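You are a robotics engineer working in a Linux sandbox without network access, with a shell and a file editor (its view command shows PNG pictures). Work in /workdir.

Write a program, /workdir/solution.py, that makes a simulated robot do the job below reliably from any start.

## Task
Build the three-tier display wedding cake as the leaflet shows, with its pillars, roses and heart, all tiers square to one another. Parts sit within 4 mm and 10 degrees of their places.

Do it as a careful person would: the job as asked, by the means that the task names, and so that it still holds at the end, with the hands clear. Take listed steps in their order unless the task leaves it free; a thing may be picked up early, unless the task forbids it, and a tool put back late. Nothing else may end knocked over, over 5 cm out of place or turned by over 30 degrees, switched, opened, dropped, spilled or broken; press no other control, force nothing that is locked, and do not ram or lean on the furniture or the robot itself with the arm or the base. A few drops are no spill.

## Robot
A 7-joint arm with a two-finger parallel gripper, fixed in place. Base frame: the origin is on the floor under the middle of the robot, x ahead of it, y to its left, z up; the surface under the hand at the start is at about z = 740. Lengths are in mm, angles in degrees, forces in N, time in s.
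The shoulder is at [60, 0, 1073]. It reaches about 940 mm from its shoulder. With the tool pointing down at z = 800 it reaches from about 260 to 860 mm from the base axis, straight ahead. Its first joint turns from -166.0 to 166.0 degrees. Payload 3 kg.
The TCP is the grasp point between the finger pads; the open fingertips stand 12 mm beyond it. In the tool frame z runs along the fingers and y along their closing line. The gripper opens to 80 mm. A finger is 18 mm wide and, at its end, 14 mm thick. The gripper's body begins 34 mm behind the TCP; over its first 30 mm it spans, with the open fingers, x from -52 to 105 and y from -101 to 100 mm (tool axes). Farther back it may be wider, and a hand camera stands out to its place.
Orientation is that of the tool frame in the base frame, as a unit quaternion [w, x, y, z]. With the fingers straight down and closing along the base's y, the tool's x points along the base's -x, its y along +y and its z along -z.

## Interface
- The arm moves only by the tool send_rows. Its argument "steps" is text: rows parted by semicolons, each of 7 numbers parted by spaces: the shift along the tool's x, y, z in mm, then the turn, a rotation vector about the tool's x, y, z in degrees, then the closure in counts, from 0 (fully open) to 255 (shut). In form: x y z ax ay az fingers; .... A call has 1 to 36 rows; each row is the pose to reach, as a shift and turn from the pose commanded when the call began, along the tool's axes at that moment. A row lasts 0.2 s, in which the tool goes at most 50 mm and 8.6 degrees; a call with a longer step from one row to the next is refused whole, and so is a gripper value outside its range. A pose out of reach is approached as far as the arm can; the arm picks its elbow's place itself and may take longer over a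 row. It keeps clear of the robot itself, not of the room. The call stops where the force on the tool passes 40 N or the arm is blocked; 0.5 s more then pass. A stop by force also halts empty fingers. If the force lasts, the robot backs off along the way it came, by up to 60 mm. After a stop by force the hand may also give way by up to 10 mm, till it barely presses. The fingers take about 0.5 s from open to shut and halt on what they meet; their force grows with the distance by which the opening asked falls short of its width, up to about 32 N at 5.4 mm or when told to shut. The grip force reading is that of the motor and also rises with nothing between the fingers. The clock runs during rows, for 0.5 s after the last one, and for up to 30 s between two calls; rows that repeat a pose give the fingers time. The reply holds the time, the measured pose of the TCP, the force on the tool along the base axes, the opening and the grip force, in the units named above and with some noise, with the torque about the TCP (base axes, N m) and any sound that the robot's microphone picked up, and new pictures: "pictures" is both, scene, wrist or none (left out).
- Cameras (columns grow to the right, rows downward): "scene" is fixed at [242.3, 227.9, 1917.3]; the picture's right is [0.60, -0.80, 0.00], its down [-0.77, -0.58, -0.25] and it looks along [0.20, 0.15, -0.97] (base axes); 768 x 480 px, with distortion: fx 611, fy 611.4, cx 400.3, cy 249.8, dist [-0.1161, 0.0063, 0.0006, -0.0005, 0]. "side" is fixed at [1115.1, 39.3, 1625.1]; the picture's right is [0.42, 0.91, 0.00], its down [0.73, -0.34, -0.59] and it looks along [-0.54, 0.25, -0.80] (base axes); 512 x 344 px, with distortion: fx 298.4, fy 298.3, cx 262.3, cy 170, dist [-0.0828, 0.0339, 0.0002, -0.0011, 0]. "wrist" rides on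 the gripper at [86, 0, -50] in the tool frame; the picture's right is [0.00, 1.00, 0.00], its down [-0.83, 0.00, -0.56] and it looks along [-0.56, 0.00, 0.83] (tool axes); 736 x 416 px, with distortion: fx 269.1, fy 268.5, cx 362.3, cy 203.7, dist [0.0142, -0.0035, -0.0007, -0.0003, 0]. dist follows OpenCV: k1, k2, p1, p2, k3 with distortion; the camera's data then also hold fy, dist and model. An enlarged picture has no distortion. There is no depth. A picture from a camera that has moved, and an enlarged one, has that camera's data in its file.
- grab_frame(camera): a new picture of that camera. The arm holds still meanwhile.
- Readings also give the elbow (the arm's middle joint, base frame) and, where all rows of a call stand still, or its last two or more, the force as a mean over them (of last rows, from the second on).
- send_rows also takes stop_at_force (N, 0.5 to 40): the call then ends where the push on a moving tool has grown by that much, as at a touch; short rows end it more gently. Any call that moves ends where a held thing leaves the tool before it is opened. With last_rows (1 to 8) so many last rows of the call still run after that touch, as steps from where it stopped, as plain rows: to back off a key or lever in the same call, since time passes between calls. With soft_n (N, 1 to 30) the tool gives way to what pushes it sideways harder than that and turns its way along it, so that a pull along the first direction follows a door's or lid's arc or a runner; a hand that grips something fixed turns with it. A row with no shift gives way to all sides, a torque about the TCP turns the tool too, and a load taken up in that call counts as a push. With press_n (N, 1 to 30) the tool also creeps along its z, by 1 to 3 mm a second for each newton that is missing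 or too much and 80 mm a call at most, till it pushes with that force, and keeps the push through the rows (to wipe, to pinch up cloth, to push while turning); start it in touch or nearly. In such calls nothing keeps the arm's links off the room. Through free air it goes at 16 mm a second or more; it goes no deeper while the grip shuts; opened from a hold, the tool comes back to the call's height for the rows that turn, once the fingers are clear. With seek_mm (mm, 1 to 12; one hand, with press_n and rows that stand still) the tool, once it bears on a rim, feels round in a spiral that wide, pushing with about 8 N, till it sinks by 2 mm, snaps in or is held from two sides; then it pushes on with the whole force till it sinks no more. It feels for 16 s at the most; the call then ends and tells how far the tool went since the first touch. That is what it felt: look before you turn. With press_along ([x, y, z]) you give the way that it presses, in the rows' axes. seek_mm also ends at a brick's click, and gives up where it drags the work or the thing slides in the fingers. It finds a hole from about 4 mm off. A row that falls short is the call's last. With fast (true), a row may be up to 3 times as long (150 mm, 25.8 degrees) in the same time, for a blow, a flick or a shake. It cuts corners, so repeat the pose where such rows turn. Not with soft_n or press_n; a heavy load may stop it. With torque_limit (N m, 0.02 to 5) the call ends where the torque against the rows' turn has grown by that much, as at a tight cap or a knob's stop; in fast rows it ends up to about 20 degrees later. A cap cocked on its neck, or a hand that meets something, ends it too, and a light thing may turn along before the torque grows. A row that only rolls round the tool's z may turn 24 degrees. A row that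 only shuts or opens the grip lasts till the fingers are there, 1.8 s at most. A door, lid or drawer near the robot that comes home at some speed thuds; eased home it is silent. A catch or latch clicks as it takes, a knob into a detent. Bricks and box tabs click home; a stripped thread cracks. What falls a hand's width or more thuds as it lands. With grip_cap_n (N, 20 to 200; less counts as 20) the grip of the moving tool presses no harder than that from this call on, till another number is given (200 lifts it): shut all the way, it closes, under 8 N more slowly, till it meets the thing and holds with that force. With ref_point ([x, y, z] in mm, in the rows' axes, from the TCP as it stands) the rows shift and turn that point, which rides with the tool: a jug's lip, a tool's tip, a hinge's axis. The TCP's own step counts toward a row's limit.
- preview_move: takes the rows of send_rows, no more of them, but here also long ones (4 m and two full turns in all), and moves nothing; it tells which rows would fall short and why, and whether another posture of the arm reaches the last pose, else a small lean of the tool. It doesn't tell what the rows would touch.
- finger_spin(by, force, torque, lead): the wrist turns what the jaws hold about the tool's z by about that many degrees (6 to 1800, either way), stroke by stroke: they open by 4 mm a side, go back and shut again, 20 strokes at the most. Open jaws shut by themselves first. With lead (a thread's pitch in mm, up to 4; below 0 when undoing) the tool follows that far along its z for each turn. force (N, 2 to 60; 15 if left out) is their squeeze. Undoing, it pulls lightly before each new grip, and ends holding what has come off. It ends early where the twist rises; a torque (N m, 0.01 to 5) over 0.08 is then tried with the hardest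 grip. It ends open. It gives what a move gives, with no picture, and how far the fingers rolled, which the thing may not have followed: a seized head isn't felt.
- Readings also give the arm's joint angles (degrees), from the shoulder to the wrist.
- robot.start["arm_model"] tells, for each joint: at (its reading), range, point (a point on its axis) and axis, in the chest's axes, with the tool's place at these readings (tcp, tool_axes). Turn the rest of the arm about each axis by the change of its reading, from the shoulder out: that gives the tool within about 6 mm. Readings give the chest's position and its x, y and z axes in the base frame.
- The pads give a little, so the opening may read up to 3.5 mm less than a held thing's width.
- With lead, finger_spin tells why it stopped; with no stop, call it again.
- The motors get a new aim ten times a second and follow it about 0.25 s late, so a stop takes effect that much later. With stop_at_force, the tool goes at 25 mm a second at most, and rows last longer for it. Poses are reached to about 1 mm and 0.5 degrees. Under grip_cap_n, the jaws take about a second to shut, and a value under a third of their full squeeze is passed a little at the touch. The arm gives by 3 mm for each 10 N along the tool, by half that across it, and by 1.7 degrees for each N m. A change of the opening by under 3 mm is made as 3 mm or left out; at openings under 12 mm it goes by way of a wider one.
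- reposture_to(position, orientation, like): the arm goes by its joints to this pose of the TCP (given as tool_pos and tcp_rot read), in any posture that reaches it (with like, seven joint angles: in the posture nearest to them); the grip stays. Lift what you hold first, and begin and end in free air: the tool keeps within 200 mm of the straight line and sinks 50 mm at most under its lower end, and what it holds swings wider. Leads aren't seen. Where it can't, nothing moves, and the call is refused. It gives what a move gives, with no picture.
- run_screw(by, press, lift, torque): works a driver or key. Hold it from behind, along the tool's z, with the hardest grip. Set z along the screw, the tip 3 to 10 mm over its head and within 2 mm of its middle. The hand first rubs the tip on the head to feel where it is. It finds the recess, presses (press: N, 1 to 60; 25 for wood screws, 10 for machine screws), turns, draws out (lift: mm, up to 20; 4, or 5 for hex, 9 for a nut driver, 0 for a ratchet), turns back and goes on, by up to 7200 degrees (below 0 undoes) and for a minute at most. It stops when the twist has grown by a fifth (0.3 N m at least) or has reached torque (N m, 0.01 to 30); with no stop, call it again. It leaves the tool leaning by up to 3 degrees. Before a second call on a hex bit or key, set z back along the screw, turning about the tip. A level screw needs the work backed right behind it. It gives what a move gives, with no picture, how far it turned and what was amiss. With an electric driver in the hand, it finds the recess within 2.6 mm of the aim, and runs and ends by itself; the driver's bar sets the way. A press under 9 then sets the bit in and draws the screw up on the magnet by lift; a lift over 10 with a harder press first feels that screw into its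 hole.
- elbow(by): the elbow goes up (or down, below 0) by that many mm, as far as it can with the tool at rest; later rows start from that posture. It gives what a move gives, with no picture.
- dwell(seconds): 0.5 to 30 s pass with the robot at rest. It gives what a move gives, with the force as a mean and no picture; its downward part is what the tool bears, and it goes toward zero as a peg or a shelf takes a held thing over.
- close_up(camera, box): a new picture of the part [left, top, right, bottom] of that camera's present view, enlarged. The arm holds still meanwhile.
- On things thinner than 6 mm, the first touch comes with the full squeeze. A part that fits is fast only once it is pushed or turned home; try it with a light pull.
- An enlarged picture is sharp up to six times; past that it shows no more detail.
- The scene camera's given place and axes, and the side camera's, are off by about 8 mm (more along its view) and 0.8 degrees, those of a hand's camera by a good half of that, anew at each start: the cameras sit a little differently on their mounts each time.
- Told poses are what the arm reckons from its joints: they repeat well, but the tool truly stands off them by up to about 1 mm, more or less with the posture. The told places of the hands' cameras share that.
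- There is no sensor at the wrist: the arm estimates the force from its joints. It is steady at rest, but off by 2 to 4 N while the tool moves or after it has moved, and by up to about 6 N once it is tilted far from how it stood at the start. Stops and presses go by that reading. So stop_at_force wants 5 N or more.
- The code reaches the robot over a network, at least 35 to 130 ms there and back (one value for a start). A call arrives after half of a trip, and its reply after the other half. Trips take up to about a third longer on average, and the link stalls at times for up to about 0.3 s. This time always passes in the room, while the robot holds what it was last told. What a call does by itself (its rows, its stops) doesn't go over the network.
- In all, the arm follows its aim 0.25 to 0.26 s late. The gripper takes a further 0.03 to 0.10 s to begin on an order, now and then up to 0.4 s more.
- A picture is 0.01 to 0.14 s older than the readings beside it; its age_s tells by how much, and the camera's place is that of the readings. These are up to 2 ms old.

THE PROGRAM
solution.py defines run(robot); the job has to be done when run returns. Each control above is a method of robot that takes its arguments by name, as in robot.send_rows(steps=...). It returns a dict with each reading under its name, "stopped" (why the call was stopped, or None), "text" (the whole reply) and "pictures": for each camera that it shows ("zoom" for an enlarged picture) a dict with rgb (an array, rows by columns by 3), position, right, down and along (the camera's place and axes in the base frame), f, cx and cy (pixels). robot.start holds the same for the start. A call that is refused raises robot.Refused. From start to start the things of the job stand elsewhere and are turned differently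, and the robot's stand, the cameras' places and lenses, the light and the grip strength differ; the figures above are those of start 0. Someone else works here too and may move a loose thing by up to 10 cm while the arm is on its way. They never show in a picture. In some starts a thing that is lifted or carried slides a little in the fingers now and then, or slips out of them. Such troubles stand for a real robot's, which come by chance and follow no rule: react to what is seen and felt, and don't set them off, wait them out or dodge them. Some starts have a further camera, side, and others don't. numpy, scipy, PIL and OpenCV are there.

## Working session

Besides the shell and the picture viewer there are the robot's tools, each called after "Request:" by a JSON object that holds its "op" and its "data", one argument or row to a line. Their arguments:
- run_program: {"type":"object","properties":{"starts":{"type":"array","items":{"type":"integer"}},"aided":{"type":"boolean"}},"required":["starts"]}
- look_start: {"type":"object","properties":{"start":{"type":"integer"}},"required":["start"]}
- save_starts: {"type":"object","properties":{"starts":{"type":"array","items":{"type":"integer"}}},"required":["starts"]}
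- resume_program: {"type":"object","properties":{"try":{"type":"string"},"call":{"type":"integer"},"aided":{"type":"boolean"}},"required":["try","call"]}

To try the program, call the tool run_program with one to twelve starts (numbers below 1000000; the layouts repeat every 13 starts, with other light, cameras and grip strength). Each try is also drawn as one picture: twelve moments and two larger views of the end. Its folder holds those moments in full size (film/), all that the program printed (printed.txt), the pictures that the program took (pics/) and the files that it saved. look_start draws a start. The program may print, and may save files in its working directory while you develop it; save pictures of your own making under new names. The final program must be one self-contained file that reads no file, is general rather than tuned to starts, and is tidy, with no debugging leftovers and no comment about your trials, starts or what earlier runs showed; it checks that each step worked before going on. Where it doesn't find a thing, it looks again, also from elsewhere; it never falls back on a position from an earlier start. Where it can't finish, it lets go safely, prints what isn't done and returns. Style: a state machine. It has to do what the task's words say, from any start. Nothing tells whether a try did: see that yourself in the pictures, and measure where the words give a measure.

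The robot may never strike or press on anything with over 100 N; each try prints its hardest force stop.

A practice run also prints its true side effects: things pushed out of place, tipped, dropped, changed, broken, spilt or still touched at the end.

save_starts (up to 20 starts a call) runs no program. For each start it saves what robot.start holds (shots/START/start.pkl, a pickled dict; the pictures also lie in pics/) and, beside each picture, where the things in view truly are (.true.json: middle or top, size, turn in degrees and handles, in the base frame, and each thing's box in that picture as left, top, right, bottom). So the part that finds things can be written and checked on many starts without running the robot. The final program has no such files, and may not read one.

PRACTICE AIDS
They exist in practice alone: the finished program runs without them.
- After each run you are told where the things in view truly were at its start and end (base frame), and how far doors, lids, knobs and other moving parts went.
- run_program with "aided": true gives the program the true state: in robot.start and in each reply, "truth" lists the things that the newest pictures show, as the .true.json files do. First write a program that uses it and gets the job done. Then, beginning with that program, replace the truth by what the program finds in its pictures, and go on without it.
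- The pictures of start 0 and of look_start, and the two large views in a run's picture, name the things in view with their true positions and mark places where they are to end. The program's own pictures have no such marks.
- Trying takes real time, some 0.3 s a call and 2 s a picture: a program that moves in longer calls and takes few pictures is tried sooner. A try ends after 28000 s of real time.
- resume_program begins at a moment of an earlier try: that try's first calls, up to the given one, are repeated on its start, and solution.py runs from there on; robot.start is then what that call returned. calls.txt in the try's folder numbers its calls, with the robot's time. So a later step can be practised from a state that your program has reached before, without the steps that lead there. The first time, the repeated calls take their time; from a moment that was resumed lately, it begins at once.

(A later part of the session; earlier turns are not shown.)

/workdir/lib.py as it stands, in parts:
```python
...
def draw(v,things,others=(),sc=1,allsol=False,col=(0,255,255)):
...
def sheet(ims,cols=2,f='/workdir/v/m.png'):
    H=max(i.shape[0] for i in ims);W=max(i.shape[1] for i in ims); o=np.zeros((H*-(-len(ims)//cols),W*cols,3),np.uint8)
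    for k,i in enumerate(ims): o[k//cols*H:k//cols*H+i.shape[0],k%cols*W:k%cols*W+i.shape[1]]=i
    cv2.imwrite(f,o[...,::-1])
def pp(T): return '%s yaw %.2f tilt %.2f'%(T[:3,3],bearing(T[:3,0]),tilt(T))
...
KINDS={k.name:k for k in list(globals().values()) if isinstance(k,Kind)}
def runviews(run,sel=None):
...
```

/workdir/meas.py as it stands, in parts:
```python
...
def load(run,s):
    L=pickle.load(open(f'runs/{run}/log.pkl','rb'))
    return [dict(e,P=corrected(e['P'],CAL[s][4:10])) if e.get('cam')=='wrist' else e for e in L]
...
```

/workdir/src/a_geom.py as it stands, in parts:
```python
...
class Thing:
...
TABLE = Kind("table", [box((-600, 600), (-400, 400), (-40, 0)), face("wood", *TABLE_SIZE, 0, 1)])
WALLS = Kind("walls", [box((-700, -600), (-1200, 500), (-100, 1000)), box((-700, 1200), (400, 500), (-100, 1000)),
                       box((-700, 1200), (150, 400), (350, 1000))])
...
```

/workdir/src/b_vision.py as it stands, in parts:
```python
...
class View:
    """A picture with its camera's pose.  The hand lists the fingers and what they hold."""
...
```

```bash
cd /workdir && cat dg.sh; wc -l runs/017_start50/debug.txt runs/017_start55/debug.txt; cut -c1-220 runs/017_start50/debug.txt | head -150
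```

```text
#!/bin/sh
# dg.sh run from to : debug lines between call numbers
awk -v a=$2 -v b=$3 '{n=substr($1,2)+0} n>=a&&n<=b' runs/$1/debug.txt | grep -vE 'confirm ,|^\S+ \S+ \S+ +<' | sed 's/ cpu[0-9]*//; s/  */ /g' | cut -c1-${4:-170}
  239 runs/017_start50/debug.txt
  245 runs/017_start55/debug.txt
  484 total
[0 v0 cpu0] == survey 
[32 v11 cpu6] find_large , leaflet, [v0, v1, v2, v8, v9, v10] -> True
[32 v11 cpu7] find_large , rack, [v0, v1, v2, v8, v9, v10] -> True
[32 v11 cpu9] find_large , large plate, [v0, v1, v2, v8, v9, v10] -> False
[32 v11 cpu11] find_large , middle tier, [v0, v1, v2, v8, v9, v10] -> False
[32 v11 cpu13] find_large , small plate, [v0, v1, v2, v8, v9, v10] -> False
[32 v11 cpu14] find_large , top tier, [v0, v1, v2, v8, v9, v10] -> True
[32 v11 cpu14] find_large , mat, [v0, v1, v2, v8, v9, v10] -> True
[40 v14 cpu15]    TROUBLE Trouble('the pillars were not seen in the rack')
[40 v14 cpu15] == recover 
[41 v14 cpu15] == survey 
[55 v20 cpu17] find_large , leaflet, [v14, v15, v16, v17, v18, v19] -> True
[55 v20 cpu18] find_large , rack, [v14, v15, v16, v17, v18, v19] -> True
[55 v20 cpu20] find_large , large plate, [v14, v15, v16, v17, v18, v19] -> True
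[55 v20 cpu21] find_large , middle tier, [v14, v15, v16, v17, v18, v19] -> False
[55 v20 cpu23] find_large , small plate, [v14, v15, v16, v17, v18, v19] -> False
[64 v23 cpu24]    TROUBLE Trouble('the pillars were not seen in the rack')
[64 v23 cpu24] == recover 
[65 v23 cpu24] == survey 
[80 v29 cpu25] find_large , leaflet, [v23, v24, v25, v26, v27, v28] -> False
[80 v29 cpu26] find_large , rack, [v23, v24, v25, v26, v27, v28] -> True
[80 v29 cpu28] find_large , middle tier, [v23, v24, v25, v26, v27, v28] -> False
[80 v29 cpu29] find_large , small plate, [v23, v24, v25, v26, v27, v28] -> True
[80 v29 cpu30] find_large , mat, [v23, v24, v25, v26, v27, v28] -> True
[88 v32 cpu31] confirm , <small rose [535.02 465.27 815.1 ] yaw -47.1 tilt 0.0>, [v23, v24, v25, v26, v27, v28, v29], [2, 2, 0.70, 0.70, 0.70, 8] -> False
[88 v32 cpu31] confirm , <small rose [433.27 469.07 815.09] yaw -47.1 tilt 0.0>, [v23, v24, v25, v26, v27, v28, v29], [2, 2, 0.70, 0.70, 0.70, 8] -> False
[88 v32 cpu31] confirm , <small rose [531.22 363.52 815.1 ] yaw -47.1 tilt 0.0>, [v23, v24, v25, v26, v27, v28, v29], [2, 2, 0.70, 0.70, 0.70, 8] -> False
[88 v32 cpu31] confirm , <small rose [429.46 367.32 815.09] yaw -47.1 tilt 0.0>, [v23, v24, v25, v26, v27, v28, v29], [2, 2, 0.70, 0.70, 0.70, 8] -> False
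[88 v32 cpu32] confirm , <small rose [140.28 604.94 773.06] yaw -49.2 tilt 0.0>, [v23, v24, v25, v26, v27, v28, v29], [2, 2, 0.70, 0.70, 0.70, 8] -> False
[88 v32 cpu32] confirm , <small rose [182.11 556.5  773.07] yaw -49.2 tilt 0.0>, [v23, v24, v25, v26, v27, v28, v29], [2, 2, 0.70, 0.70, 0.70, 8] -> True
[88 v32 cpu32] confirm , <small rose [223.95 508.07 773.07] yaw -49.2 tilt 0.0>, [v23, v24, v25, v26, v27, v28, v29], [2, 2, 0.70, 0.70, 0.70, 8] -> False
[88 v32 cpu33] confirm , <small rose [265.78 459.63 773.08] yaw -49.2 tilt 0.0>, [v23, v24, v25, v26, v27, v28, v29], [2, 2, 0.70, 0.70, 0.70, 8] -> False
[88 v32 cpu33] confirm , <long pillar [579.75 412.65 815.1 ] yaw -47.1 tilt 0.0>, [v23, v24, v25, v26, v27, v28, v29], [2, 2, 0.70, 0.70, 0.70, 8] -> False
[88 v32 cpu33] confirm , <long pillar [485.89 513.81 815.09] yaw -47.1 tilt 0.0>, [v23, v24, v25, v26, v27, v28, v29], [2, 2, 0.70, 0.70, 0.70, 8] -> False
[88 v32 cpu33] confirm , <long pillar [384.73 419.94 815.09] yaw -47.1 tilt 0.0>, [v23, v24, v25, v26, v27, v28, v29], [2, 2, 0.70, 0.70, 0.70, 8] -> False
[88 v32 cpu34] confirm , <long pillar [478.6  318.78 815.1 ] yaw -47.1 tilt 0.0>, [v23, v24, v25, v26, v27, v28, v29], [2, 2, 0.70, 0.70, 0.70, 8] -> False
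[88 v32 cpu34] confirm , <long pillar [285.59 730.44 773.07] yaw -49.2 tilt 0.0>, [v23, v24, v25, v26, v27, v28, v29], [2, 2, 0.70, 0.70, 0.70, 8] -> True
[88 v32 cpu34] confirm , <long pillar [327.42 682.   773.07] yaw -49.2 tilt 0.0>, [v23, v24, v25, v26, v27, v28, v29], [2, 2, 0.70, 0.70, 0.70, 8] -> True
[88 v32 cpu35] confirm , <long pillar [369.26 633.56 773.08] yaw -49.2 tilt 0.0>, [v23, v24, v25, v26, v27, v28, v29], [2, 2, 0.70, 0.70, 0.70, 8] -> True
[88 v32 cpu35] confirm , <long pillar [411.09 585.13 773.08] yaw -49.2 tilt 0.0>, [v23, v24, v25, v26, v27, v28, v29], [2, 2, 0.70, 0.70, 0.70, 8] -> True
[88 v32 cpu35] confirm , <large rose [222.05 608.17 773.07] yaw -49.2 tilt 0.0>, [v23, v24, v25, v26, v27, v28, v29], [2, 2, 0.70, 0.70, 0.70, 8] -> True
[88 v32 cpu36] confirm , <short pillar [237.16 688.6  773.07] yaw -49.2 tilt 0.0>, [v23, v24, v25, v26, v27, v28, v29], [2, 2, 0.70, 0.70, 0.70, 8] -> True
[88 v32 cpu36] confirm , <short pillar [278.99 640.17 773.07] yaw -49.2 tilt 0.0>, [v23, v24, v25, v26, v27, v28, v29], [2, 2, 0.70, 0.70, 0.70, 8] -> True
[88 v32 cpu36] confirm , <short pillar [320.82 591.73 773.08] yaw -49.2 tilt 0.0>, [v23, v24, v25, v26, v27, v28, v29], [2, 2, 0.70, 0.70, 0.70, 8] -> True
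[88 v32 cpu37] confirm , <short pillar [362.65 543.29 773.08] yaw -49.2 tilt 0.0>, [v23, v24, v25, v26, v27, v28, v29], [2, 2, 0.70, 0.70, 0.70, 8] -> True
[88 v32 cpu37] confirm , <heart [280.88 540.06 773.08] yaw -49.2 tilt 0.0>, [v23, v24, v25, v26, v27, v28, v29], [2, 2, 0.70, 0.70, 0.70, 8] -> True
[88 v32 cpu38] spots , small rose, [v23, v24, v25, v26, v27, v28, v29] -> [[107.59 641.75 766.06], [156.16 774.51 751.06], [135.18 454.97 751.07], [ 87.86 661.62 751.06], [124.47 619.06 798.08], [156.06 746.22 783.06], [
[96 v35 cpu41] find_loose small rose, [v32, v33, v34], .., [ 0.11 -0.09], [107.59 641.75 766.06] -> [[109.38 628.51 773.44] yaw 68.3 tilt 11.8, 0.77, 0.95]
[96 v35 cpu41] inspect , small rose, [107.59 641.75 766.06] -> <small rose [109.38 628.51 773.44] yaw 68.3 tilt 11.8>
[103 v38 cpu45] find_loose small rose, [v35, v36, v37], .., [ 0.11 -0.09], [156.16 774.51 751.06] -> [[142.51 777.38 759.21] yaw 113.0 tilt 96.1, 0.66, 0.82]
[103 v38 cpu45] inspect , small rose, [156.16 774.51 751.06] -> <small rose [142.51 777.38 759.21] yaw 113.0 tilt 96.1>
[109 v41 cpu48] find_loose small rose, [v38, v39, v40], .., [ 0.11 -0.09], [135.18 454.97 751.07] -> [[129.19 447.7  764.21] yaw -131.3 tilt 139.0, 0.45, 0.85]
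[109 v41 cpu48] inspect , small rose, [135.18 454.97 751.07] -> <small rose [129.19 447.7  764.21] yaw -131.3 tilt 139.0>
[109 v41 cpu48]       <bottom tier [482.25 416.29 741.09] yaw -47.1 tilt 0.0> None
[109 v41 cpu48]       <leaflet [541.15   0.67 741.11] yaw -45.6 tilt 0.0> None
[109 v41 cpu48]       <top tier [739.41 342.09 750.05] yaw -39.0 tilt 0.8> None
[109 v41 cpu48]       <mat [705.91 151.63 741.12] yaw -47.1 tilt 0.0> None
[109 v41 cpu48]       <large plate [480.27 381.42 776.18] yaw -47.5 tilt 2.2> None
[109 v41 cpu48]       <rack [275.69 595.03 741.07] yaw -49.2 tilt 0.0> None
[109 v41 cpu48]       <small plate [688.57 -12.24 750.92] yaw -34.4 tilt 0.8> None
[109 v41 cpu48]       <small rose [181.46 556.95 772.32] yaw -51.7 tilt 0.1> seat(rack,(-32, -96, 32))
[109 v41 cpu48]       <long pillar [283.82 729.49 773.05] yaw -43.0 tilt 1.2> seat(rack,(-96, 96, 32))
[109 v41 cpu48]       <long pillar [325.48 680.67 773.61] yaw -46.4 tilt 0.8> seat(rack,(-32, 96, 32))
[109 v41 cpu48]       <long pillar [370.66 633.24 772.3 ] yaw -52.9 tilt 0.7> seat(rack,(32, 96, 32))
[109 v41 cpu48]       <long pillar [412.24 584.11 772.77] yaw -56.0 tilt 0.2> seat(rack,(96, 96, 32))
[109 v41 cpu48]       <large rose [221.35 608.53 772.38] yaw -49.9 tilt 0.2> seat(rack,(-45, -32, 32))
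[109 v41 cpu48]       <short pillar [235.21 687.98 773.12] yaw -50.5 tilt 0.8> seat(rack,(-96, 32, 32))
[109 v41 cpu48]       <short pillar [277.01 639.19 773.41] yaw -43.1 tilt 0.6> seat(rack,(-32, 32, 32))
[109 v41 cpu48]       <short pillar [318.62 590.44 773.97] yaw -50.7 tilt 1.1> seat(rack,(32, 32, 32))
[109 v41 cpu48]       <short pillar [363.62 541.82 772.99] yaw -52.4 tilt 0.5> seat(rack,(96, 32, 32))
[109 v41 cpu48]       <heart [278.64 539.43 772.88] yaw -48.2 tilt 1.1> seat(rack,(45, -32, 32))
[109 v41 cpu48]       <small rose [109.38 628.51 773.44] yaw 68.3 tilt 11.8> None
[109 v41 cpu48]       <small rose [142.51 777.38 759.21] yaw 113.0 tilt 96.1> None
[109 v41 cpu48]       <small rose [129.19 447.7  764.21] yaw -131.3 tilt 139.0> None
[109 v41 cpu48] == foresee 
[109 v41 cpu50] == choose 
[109 v41 cpu50] == locate <small rose [142.51 777.38 759.21] yaw 113.0 tilt 96.1>
[115 v44 cpu51]    fit small rose [v41, v42, v43]  share 0.89 d [ 0.84 -1.06  0.25] [-5.78 -4.22 -4.48]
[115 v44 cpu51]    fit small rose [v41, v42, v43]  share 0.88 d [ 0.01 -0.01  0.05] [ 0.44 -0.86 -0.04]
[115 v44 cpu51] locate , <small rose [142.51 777.38 759.21] yaw 113.0 tilt 96.1> -> True
[115 v44 cpu65]    pick [154.32 761.43 762.68  23.37  17.06 -53.87] cost 1.9 grip (0, 0, 18.5)
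[115 v44 cpu65] == approach 
[118 v45 cpu65]    fit small rose [v44]  share 1.00 d [ 1.01  1.94 -0.28] [0.07 0.08 2.79]
[118 v45 cpu65] confirm , <small rose [143.41 776.37 759.33] yaw 3.3 tilt 88.9>, [v44], [1.50, 1.50, 0.50, 1, 1, 1.50] -> True
[119 v45 cpu65] == grasp 
[125 v45 cpu65]    opening 31.9 hold [14.85 -1.   12.15] [-0.86  0.05 -0.51]
[125 v45 cpu65] == lift 
[127 v46 cpu66]    fit small rose [v45] hand share 1.00 d [-0.03  1.08  1.14] [ 0.07 -0.85 -0.29]
[127 v46 cpu66] == carry 
[129 v46 cpu84]    placing [ 554.32 -163.34  761.56   15.65   27.1   -33.95] cost 3.5 None
[129 v46 cpu84] == set_down 
[131 v48 cpu84]    fit small rose [v46] hand share 1.00 d [-0.1   1.14  0.82] [ 0.16 -1.1  -0.41]
[134 v48 cpu84]    TROUBLE Trouble('the small rose did not come to rest in its place')
[134 v48 cpu84] == recover 
[135 v48 cpu84] == survey 
[151 v54 cpu86] find_large , leaflet, [v48, v49, v50, v51, v52, v53] -> False
[151 v54 cpu88] find_large , middle tier, [v48, v49, v50, v51, v52, v53] -> False
[151 v54 cpu89]       <bottom tier [482.25 416.29 741.09] yaw -47.1 tilt 0.0> None
[151 v54 cpu89]       <leaflet [541.15   0.67 741.11] yaw -45.6 tilt 0.0> None
[151 v54 cpu89]       <top tier [739.41 342.09 750.05] yaw -39.0 tilt 0.8> None
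[151 v54 cpu89]       <mat [705.91 151.63 741.12] yaw -47.1 tilt 0.0> None
[151 v54 cpu89]       <large plate [480.27 381.42 776.18] yaw -47.5 tilt 2.2> None
[151 v54 cpu89]       <rack [275.69 595.03 741.07] yaw -49.2 tilt 0.0> None
[151 v54 cpu89]       <small plate [688.57 -12.24 750.92] yaw -34.4 tilt 0.8> None
[151 v54 cpu89]       <small rose [181.46 556.95 772.32] yaw -51.7 tilt 0.1> seat(rack,(-32, -96, 32))
[151 v54 cpu89]       <long pillar [283.82 729.49 773.05] yaw -43.0 tilt 1.2> seat(rack,(-96, 96, 32))
[151 v54 cpu89]       <long pillar [325.48 680.67 773.61] yaw -46.4 tilt 0.8> seat(rack,(-32, 96, 32))
[151 v54 cpu89]       <long pillar [370.66 633.24 772.3 ] yaw -52.9 tilt 0.7> seat(rack,(32, 96, 32))
[151 v54 cpu89]       <long pillar [412.24 584.11 772.77] yaw -56.0 tilt 0.2> seat(rack,(96, 96, 32))
[151 v54 cpu89]       <large rose [221.35 608.53 772.38] yaw -49.9 tilt 0.2> seat(rack,(-45, -32, 32))
[151 v54 cpu89]       <short pillar [235.21 687.98 773.12] yaw -50.5 tilt 0.8> seat(rack,(-96, 32, 32))
[151 v54 cpu89]       <short pillar [277.01 639.19 773.41] yaw -43.1 tilt 0.6> seat(rack,(-32, 32, 32))
[151 v54 cpu89]       <short pillar [318.62 590.44 773.97] yaw -50.7 tilt 1.1> seat(rack,(32, 32, 32))
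[151 v54 cpu89]       <short pillar [363.62 541.82 772.99] yaw -52.4 tilt 0.5> seat(rack,(96, 32, 32))
[151 v54 cpu89]       <heart [278.64 539.43 772.88] yaw -48.2 tilt 1.1> seat(rack,(45, -32, 32))
[151 v54 cpu89]       <small rose [109.38 628.51 773.44] yaw 68.3 tilt 11.8> None
[151 v54 cpu89]       <small rose [129.19 447.7  764.21] yaw -131.3 tilt 139.0> None
[151 v54 cpu89] == carry 
[153 v54 cpu104]    placing [ 547.03 -169.57  761.32   27.31   15.77  -64.13] cost 3.7 None
[153 v54 cpu104] == set_down 
[155 v56 cpu104]    fit small rose [v54] hand share 1.00 d [-0.16  1.02  0.58] [-0.01 -1.12 -0.14]
[158 v56 cpu104]    TROUBLE Trouble('the small rose did not come to rest in its place')
[158 v56 cpu104] == recover 
[159 v56 cpu104] == survey 
[173 v62 cpu107] find_large , middle tier, [v56, v57, v58, v59, v60, v61] -> False
[173 v62 cpu107]       <bottom tier [482.25 416.29 741.09] yaw -47.1 tilt 0.0> None
[173 v62 cpu107]       <leaflet [541.15   0.67 741.11] yaw -45.6 tilt 0.0> None
[173 v62 cpu107]       <top tier [739.41 342.09 750.05] yaw -39.0 tilt 0.8> None
[173 v62 cpu107]       <mat [705.91 151.63 741.12] yaw -47.1 tilt 0.0> None
[173 v62 cpu107]       <large plate [480.27 381.42 776.18] yaw -47.5 tilt 2.2> None
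[173 v62 cpu107]       <rack [275.69 595.03 741.07] yaw -49.2 tilt 0.0> None
[173 v62 cpu107]       <small plate [688.57 -12.24 750.92] yaw -34.4 tilt 0.8> None
[173 v62 cpu107]       <small rose [181.46 556.95 772.32] yaw -51.7 tilt 0.1> seat(rack,(-32, -96, 32))
[173 v62 cpu107]       <long pillar [283.82 729.49 773.05] yaw -43.0 tilt 1.2> seat(rack,(-96, 96, 32))
[173 v62 cpu107]       <long pillar [325.48 680.67 773.61] yaw -46.4 tilt 0.8> seat(rack,(-32, 96, 32))
[173 v62 cpu107]       <long pillar [370.66 633.24 772.3 ] yaw -52.9 tilt 0.7> seat(rack,(32, 96, 32))
[173 v62 cpu107]       <long pillar [412.24 584.11 772.77] yaw -56.0 tilt 0.2> seat(rack,(96, 96, 32))
[173 v62 cpu107]       <large rose [221.35 608.53 772.38] yaw -49.9 tilt 0.2> seat(rack,(-45, -32, 32))
[173 v62 cpu107]       <short pillar [235.21 687.98 773.12] yaw -50.5 tilt 0.8> seat(rack,(-96, 32, 32))
[173 v62 cpu107]       <short pillar [277.01 639.19 773.41] yaw -43.1 tilt 0.6> seat(rack,(-32, 32, 32))
[173 v62 cpu107]       <short pillar [318.62 590.44 773.97] yaw -50.7 tilt 1.1> seat(rack,(32, 32, 32))
[173 v62 cpu107]       <short pillar [363.62 541.82 772.99] yaw -52.4 tilt 0.5> seat(rack,(96, 32, 32))
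[173 v62 cpu107]       <heart [278.64 539.43 772.88] yaw -48.2 tilt 1.1> seat(rack,(45, -32, 32))
[173 v62 cpu107]       <small rose [109.38 628.51 773.44] yaw 68.3 tilt 11.8> None
[173 v62 cpu107]       <small rose [129.19 447.7  764.21] yaw -131.3 tilt 139.0> None
[173 v62 cpu107] == carry 
[175 v62 cpu123]    placing [ 537.87 -171.32  761.14   31.57   -0.    -93.77] cost 3.9 None
[175 v62 cpu123] == set_down 
[177 v64 cpu123]    fit small rose [v62] hand share 1.00 d [-0.11  1.15  0.69] [-0.17 -1.08  0.11]
[184 v64 cpu123]    TROUBLE Trouble('the small rose did not come to rest in its place')
```

View /workdir/runs/017_start50/film.png

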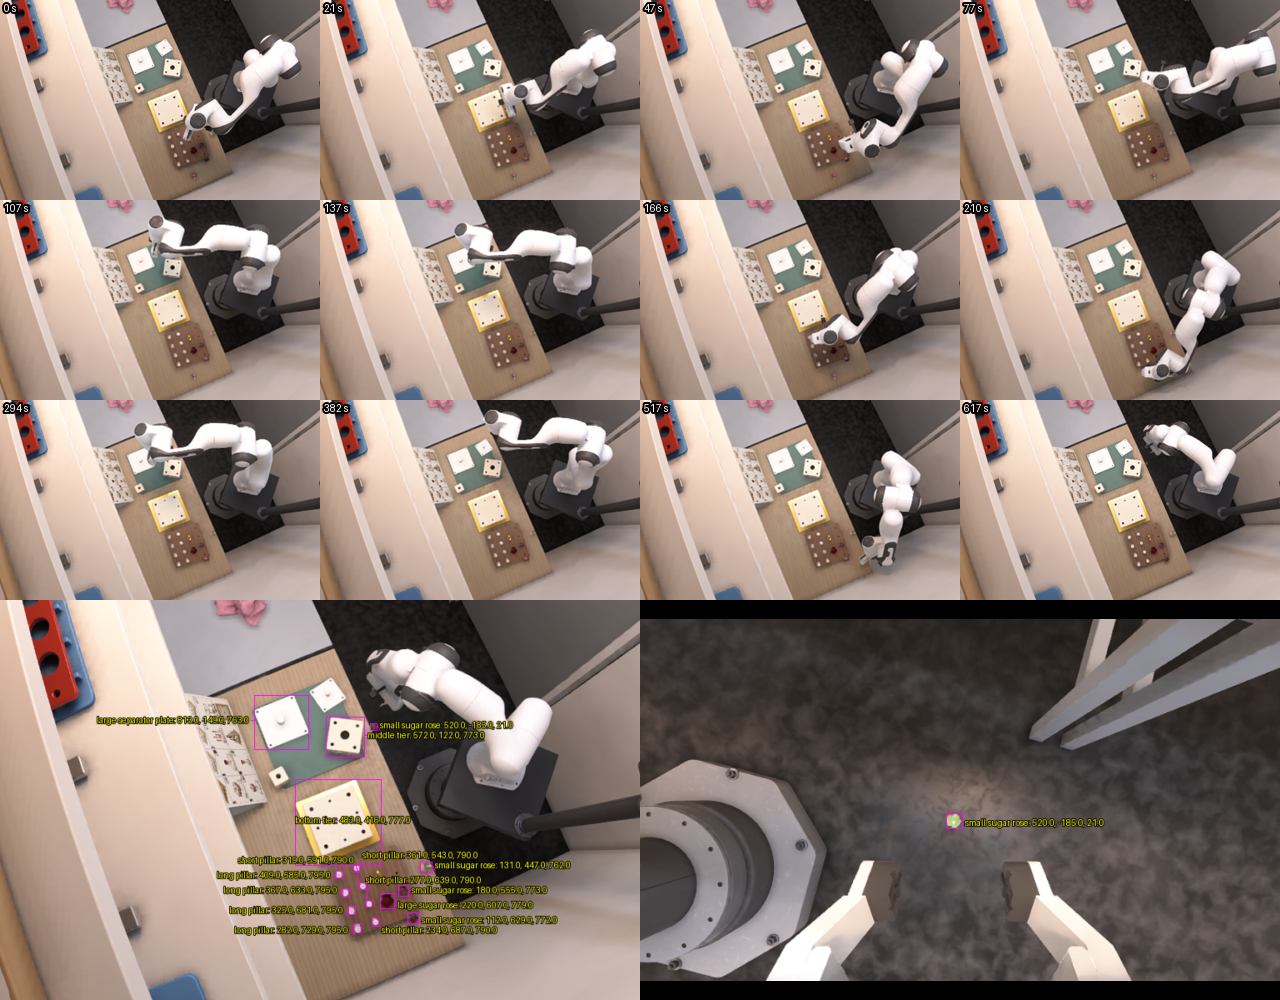

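```bash
cd /workdir && cat > t.py <<'E'
from lib import *
V,L=runviews('017_start50',[0,1,2,8,9,10])
for e in (L['views'][0],L['views'][8],L['views'][12]): print([(n,pp(T)) for n,T in e['things'] if n=='table'])
T=[Thing(KINDS[n],P) for n,P in L['views'][12]['things']]
f=sorted(glob.glob('runs/017_start50/pics/*scene.json'));print(f)
j=json.load(open(f[-1])); j['rgb']=cv2.imread(f[-1][:-4]+'png')[...,::-1].copy(); S=View(j)
T0=Thing(TABLE,L['views'][0]['things'][0][1])
sheet([draw(S,[T0])]+[draw(v,[t for t in T if t.kind is not WALLS]) for v in V[:5]])
E
python3 t.py
```

```text
[('table', '[448.82 349.79 740.71] yaw -44.86 tilt 0.00')]
[('table', '[448.82 349.79 741.09] yaw -44.86 tilt 0.00')]
[('table', '[448.75 349.16 741.09] yaw -45.21 tilt 0.00')]
['runs/017_start50/pics/000_scene.json', 'runs/017_start50/pics/001_scene.json']
```

View /workdir/v/m.png

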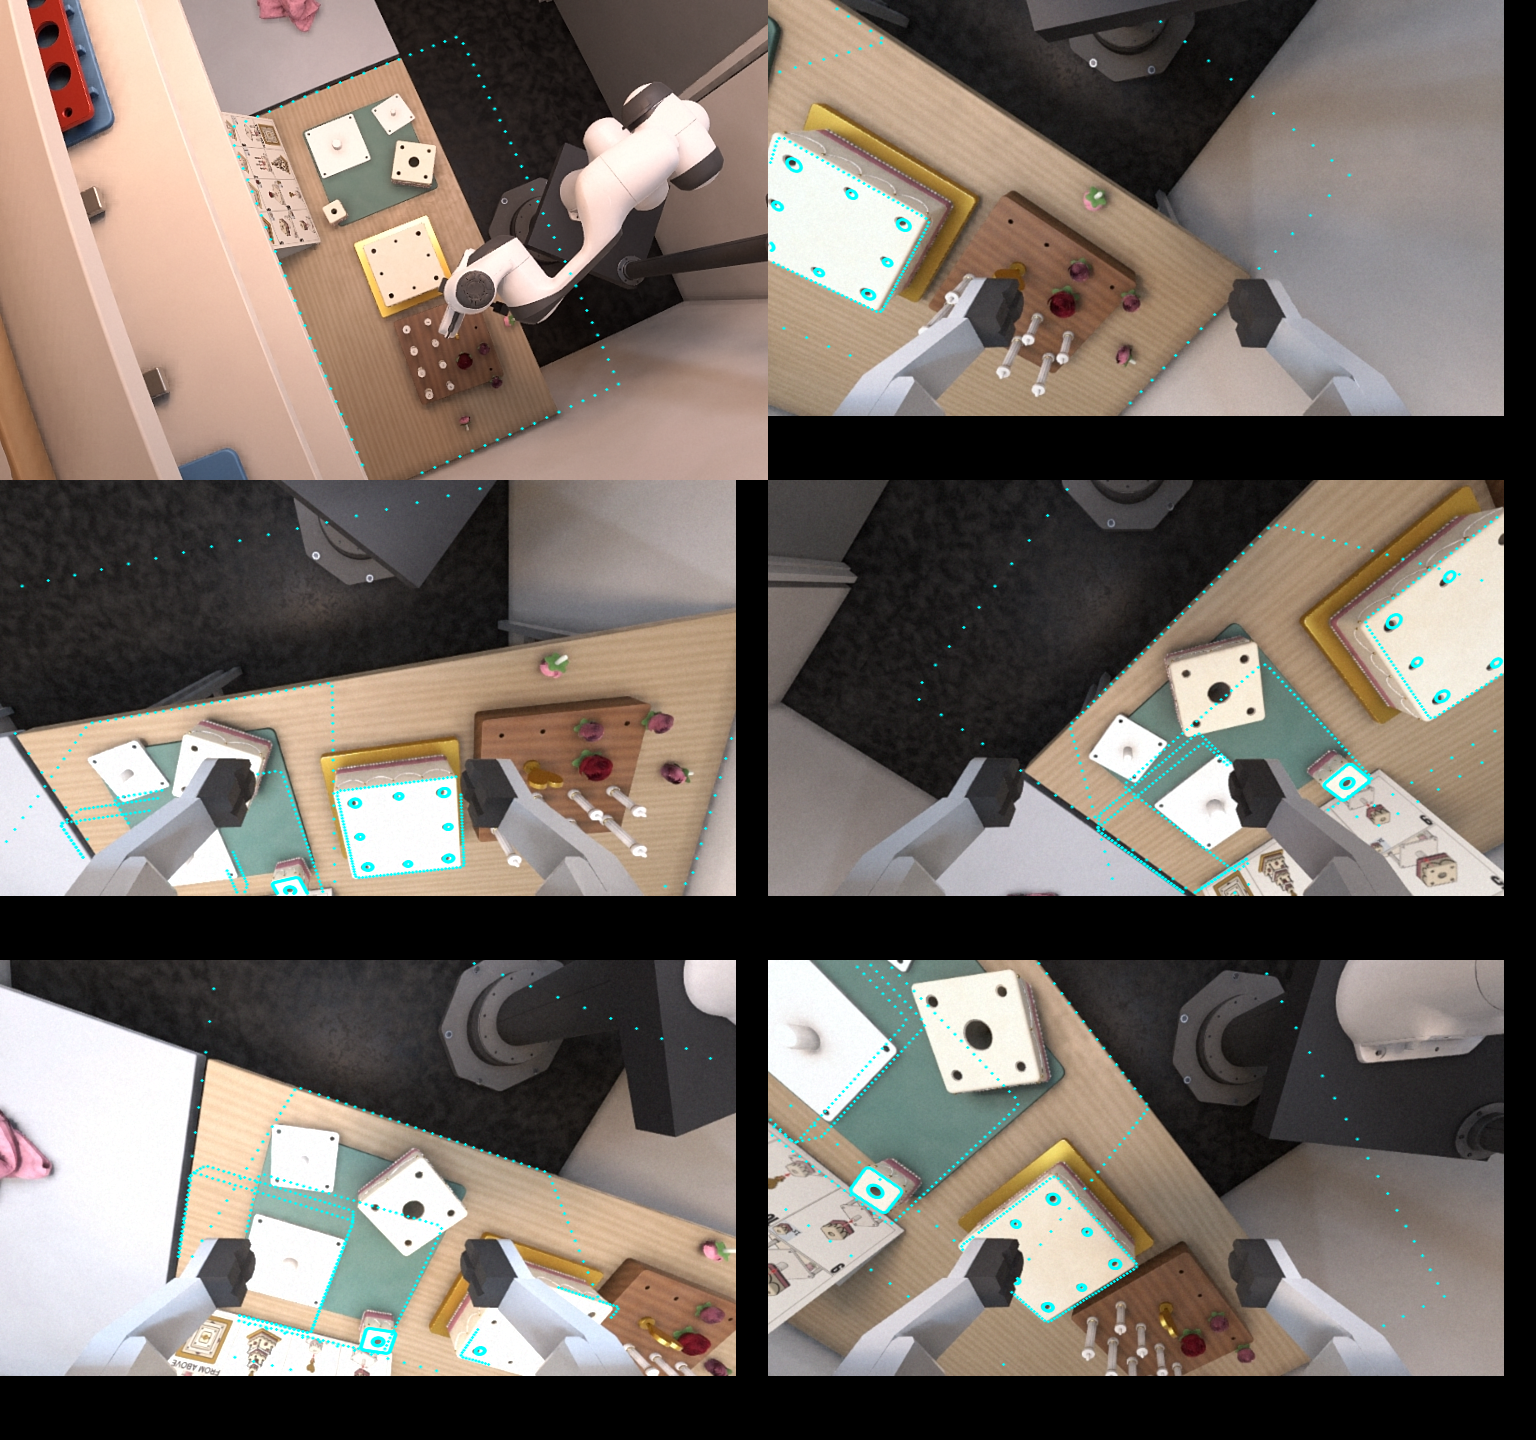

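Request:
{"op": "save_starts", "data": {
  "starts": [1000,1001,1002,1003,1004,1005,1006,1007,1008,1009,1010,1011,1012,1013,1014,1015,1016,1017,1018,1019]
}}

```text
shots/1000: start.pkl, pics/000_scene.true.json, pics/000_wrist.true.json, pics/000_side.true.json
shots/1001: start.pkl, pics/000_scene.true.json, pics/000_wrist.true.json, pics/000_side.true.json
shots/1002: start.pkl, pics/000_scene.true.json, pics/000_wrist.true.json, pics/000_side.true.json
shots/1003: start.pkl, pics/000_scene.true.json, pics/000_wrist.true.json, pics/000_side.true.json
shots/1004: start.pkl, pics/000_scene.true.json, pics/000_wrist.true.json, pics/000_side.true.json
shots/1005: start.pkl, pics/000_scene.true.json, pics/000_wrist.true.json, pics/000_side.true.json
shots/1006: start.pkl, pics/000_scene.true.json, pics/000_wrist.true.json, pics/000_side.true.json
shots/1007: start.pkl, pics/000_scene.true.json, pics/000_wrist.true.json, pics/000_side.true.json
shots/1008: start.pkl, pics/000_scene.true.json, pics/000_wrist.true.json, pics/000_side.true.json
shots/1009: start.pkl, pics/000_scene.true.json, pics/000_wrist.true.json, pics/000_side.true.json
shots/1010: start.pkl, pics/000_scene.true.json, pics/000_wrist.true.json, pics/000_side.true.json
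shots/1011: start.pkl, pics/000_scene.true.json, pics/000_wrist.true.json, pics/000_side.true.json
shots/1012: start.pkl, pics/000_scene.true.json, pics/000_wrist.true.json, pics/000_side.true.json
shots/1013: start.pkl, pics/000_scene.true.json, pics/000_wrist.true.json, pics/000_side.true.json
shots/1014: start.pkl, pics/000_scene.true.json, pics/000_wrist.true.json, pics/000_side.true.json
shots/1015: start.pkl, pics/000_scene.true.json, pics/000_wrist.true.json, pics/000_side.true.json
shots/1016: start.pkl, pics/000_scene.true.json, pics/000_wrist.true.json, pics/000_side.true.json
shots/1017: start.pkl, pics/000_scene.true.json, pics/000_wrist.true.json, pics/000_side.true.json
shots/1018: start.pkl, pics/000_scene.true.json, pics/000_wrist.true.json, pics/000_side.true.json
shots/1019: start.pkl, pics/000_scene.true.json, pics/000_wrist.true.json, pics/000_side.true.json
```

```bash
cd /workdir && ./dg.sh 017_start55 48 230 200 | head -120
```

```text
[48 v16] fit small rose [v15] hand share 0.99 d [0.03 0.14 0.57] [-0.46 -0.07 0. ]
[48 v16] == carry 
[49 v16] placing [300.65 428.43 834.77 -0.74 -0.5 55.83] cost 0.7 seat(bottom tier,(0, -72, 74))
[49 v16] == set_down 
[51 v18] fit small rose [v16] hand share 0.97 d [0.03 0.09 0.79] [-0.36 -0.21 0.01]
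[51 v18] fit bottom tier [v16, v17] share 0.95 d [-0.02 0.47 0.05] [ 0.02 -0.01 -0.01]
[51 v18] seat seen off by [-0.03 0.47 0.03]
[57 v18] STOP send_rows stopped in row 7: the force on the tool changed by as much as was aske [301.1, 429.6, 849.8] [1.3, 1.2, -0.1]
[58 v18] seek [ 1.3 -5.3 -18.7]
[58 v18] left -3.9 [-1.83 4.62 3.92] [4.6 5. 4.9] 31.3
[58 v18] == release 
[60 v18] == verify 
[61 v19] fit small rose [v18] share 1.00 d [ 1.06 -3.74 -0.31] [ 0.02 -0.11 0.03]
[67 v22] fit small rose [v19, v20, v21] share 0.96 d [-0.79 -0.75 1.01] [6.2 5.49 0.59]
[67 v22] fit small rose [v19, v20, v21] share 0.95 d [-0.24 0.29 0.14] [2.25 1.17 0.19]
[67 v22] locate , <small rose [301.56 425.22 815.27] yaw -4.7 tilt 0.1> -> True
[67 v22] == choose 
[67 v22] == locate <small rose [ 28.6 586.67 773.27] yaw -41.8 tilt 0.4>
[67 v22] pick [ 28.49 586.61 791.77 0.19 -0.34 58.59] cost 0.1 grip (0, 0, 18.5)
[67 v22] == approach 
[70 v23] fit small rose [v22] share 0.99 d [ 0.64 -0.14 0.01] [-0.05 0.06 0.11]
[71 v23] == grasp 
[77 v23] opening 31.7 hold [-0.06 0.12 18.21] [ 0. -0.01 -1. ]
[77 v23] == lift 
[79 v24] fit small rose [v23] hand share 0.91 d [ 0.05 0.38 -0.01] [-0.08 0.75 -0. ]
[79 v24] == carry 
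[80 v24] placing [409.8 522.42 833.79 0.37 -0.78 55.83] cost 0.7 seat(bottom tier,(0, 72, 74))
[80 v24] == set_down 
[82 v26] fit small rose [v24] hand share 0.88 d [0.04 0.09 0.78] [-0.28 -0.22 0.02]
[82 v26] fit bottom tier [v24, v25] share 0.97 d [ 0.15 -4.07 -0.08] [-0. -0.05 0.96]
[82 v26] seat seen off by [-0.68 -3.16 -0.03]
[88 v26] STOP send_rows stopped in row 15: the force on the tool changed by as much as was ask [409.2, 519.5, 833.6] [1.9, 1.4, 0.6]
[88 v26] left -0.9 [-0.34 -0.07 0.95] [1.9 1.4 0.6] 31.7
[88 v26] == release 
[90 v26] == verify 
[91 v27] fit small rose [v26] share 1.00 d [ 0.5 -0.16 0.01] [-0.01 0.12 -0.2 ]
[99 v30] fit small rose [v27, v28, v29] share 0.97 d [-0.88 -0.21 0.1 ] [-1.81 3.69 -0.32]
[99 v30] fit small rose [v27, v28, v29] share 0.98 d [-0.28 -0.08 0.03] [-0.55 1.43 -0.05]
[99 v30] locate , <small rose [409.3 519.32 815.57] yaw 25.7 tilt 0.1> -> True
[99 v30] == choose 
[99 v30] == locate <small rose [ 77.67 544.98 773.49] yaw -40.0 tilt 0.5>
[99 v30] pick [ 77.51 544.98 791.99 4.84 -1.79 75.23] cost 0.2 grip (0, 0, 18.5)
[99 v30] == approach 
[102 v31] fit small rose [v30] share 0.99 d [0.06 0.12 0.02] [-0.05 0.19 0.01]
[103 v31] == grasp 
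[109 v31] opening 32.0 hold [ 1.8 -0.05 18.71] [-0.09 0. -1. ]
[109 v31] == lift 
[111 v32] fit small rose [v31] hand share 0.96 d [0.05 0.21 0.71] [-0.43 -0.57 0.07]
[111 v32] == carry 
[112 v32] placing [409.73 522.64 835.09 3.57 -2.75 55.84] cost 0.6 seat(bottom tier,(0, 72, 74))
[112 v32] == set_down 
[114 v34] fit small rose [v32] hand share 0.79 d [0.16 0.59 1.68] [-0.54 0.59 0.04]
[114 v34] fit small rose [v32] hand share 0.65 d [ 0.01 -0.15 0.13] [-0.89 0.67 -0.1 ]
[114 v34] fit small rose [v32] hand share 0.95 d [0.26 1.16 0.4 ] [-0.63 3.86 0.23]
[114 v34] fit small rose [v32] hand share 0.70 d [-0.07 -0.35 -0.95] [0.01 2.38 0. ]
[114 v34] fit small rose [v32] hand share 0.94 d [-0.27 0.77 -0.46] [-1.23 -3.89 0.71]
[114 v34] fit small rose [v32] hand share 0.82 d [-0.26 0.57 -2.23] [-0.34 -1.17 0.03]
[114 v34] fit small rose [v32] hand share 0.72 d [-0.1 0.34 -0.82] [-0.13 0.19 -0.01]
[114 v34] fit small rose [v32] hand share 0.80 d [-0.2 0.93 -2.26] [-0.79 0.12 0.26]
[114 v34] fit small rose [v32] hand share 0.76 d [ 0.06 -0.03 0.59] [ 0.07 0.54 -0. ]
[114 v34] fit small rose [v32] hand share 0.74 d [-0.23 0.91 -1.88] [-0.85 -0.91 0.44]
[114 v34] fit small rose [v32] hand share 0.67 d [-0.27 -0.31 -2.19] [ 0.08 -2.84 0.01]
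[114 v34] fit bottom tier [v32, v33] share 0.97 d [-0.04 -4.01 0.03] [-0.03 -0.09 0.93]
[114 v34] seat seen off by [-0.87 -3.11 0.09]
[114 v34] left 37.7 [ -1.52 -1.92 -37.75] [-1.5 0.1 3. ] 32.4
[114 v34] == carry 
[115 v34] placing [410.58 522.19 834.86 17.05 -12.15 55.92] cost 1.0 seat(bottom tier,(0, 72, 74))
[115 v34] == set_down 
[117 v36] fit small rose [v34] hand share 0.86 d [-0.13 -1.38 -1.61] [ 0.1 1.21 -0.05]
[117 v36] fit bottom tier [v34, v35] share 1.00 d [-0.11 -4.19 -0.12] [ 0.01 -0.1 0.92]
[117 v36] seat seen off by [-0.94 -3.33 -0.02]
[118 v36] STOP send_rows stopped in row 5: the force on the tool changed by as much as was aske [409.4, 520.4, 862.1] [1.0, 1.9, 1.4]
[118 v36] TROUBLE Trouble('the small rose met something')
[118 v36] == recover 
[119 v36] == survey 
[132 v42] == carry 
[134 v42] placing [308.49 530.54 833.29 9.32 -20.09 25.91] cost 0.9 seat(bottom tier,(-72, 0, 74))
[134 v42] == set_down 
[136 v44] fit small rose [v42] hand share 0.70 d [-0.28 -1.27 -2.79] [ 0.46 0.02 -0.18]
[136 v44] fit small rose [v42] hand share 0.69 d [-0.21 -1.63 -1.86] [ 0.47 -0.42 -0.06]
[136 v44] fit small rose [v42] hand share 0.93 d [-0.17 -0.91 -2.52] [0. 2.17 0.01]
[136 v44] fit small rose [v42] hand share 0.65 d [ 0.02 -1.26 -0.06] [0.79 0.61 0.05]
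[136 v44] fit small rose [v42] hand share 0.87 d [-0.15 -0.88 -1.61] [ 0.06 1.7 -0.08]
[136 v44] fit bottom tier [v42, v43] share 0.52 d [-1. -1.66 0.34] [-0.19 -0.07 -0.32]
[136 v44] seat seen off by [-0.74 -1.28 0.1 ]
[136 v44] left 35.3 [ -0.32 -1.45 -35.32] [0.9 2.3 2.6] 32.4
[136 v44] == carry 
[137 v44] placing [300.5 430.05 832.65 34.55 6.15 101. ] cost 2.6 seat(bottom tier,(0, -72, 74))
[137 v44] == set_down 
[139 v46] fit small rose [v44] hand share 0.84 d [-0.11 -0.25 -1.43] [-0.18 0.82 0.16]
[139 v46] fit bottom tier [v44, v45] share 0.62 d [-0.15 -1.56 -1.51] [ 0.02 -0.18 0.44]
[139 v46] seat seen off by [ 0.1 -1.99 -1.7 ]
[140 v46] STOP send_rows stopped in row 4: the force on the tool changed by as much as was aske [300.5, 428.8, 859.2] [0.2, -0.4, 4.2]
[140 v46] TROUBLE Trouble('the small rose met something')
[140 v46] == recover 
[141 v46] == survey 
[155 v50] TROUBLE Refused('it found no way there; nothing moved')
[155 v50] == recover 
[156 v50] == survey 
[174 v56] == carry 
[176 v56] TROUBLE Refused('it found no way there; nothing moved')
[176 v56] == recover 
[177 v56] == survey 
[188 v59] TROUBLE Refused('it found no way there; nothing moved')
[188 v59] == recover 
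[189 v59] == survey 
[194 v60] TROUBLE Refused('it found no way there; nothing moved')
[194 v60] == recover 
[195 v60] == survey 
[200 v61] TROUBLE Refused('it found no way there; nothing moved')
[200 v61] == recover 
[201 v61] == survey 
[219 v67] == carry 
[221 v67] TROUBLE Refused('it found no way there; nothing moved')
[221 v67] == give_up 
[223 v67] STOP send_rows stopped in row 19: the force on the tool changed by as much as was ask [90.1, 630.1, 816.1] [-0.8, -0.6, -0.1]
```

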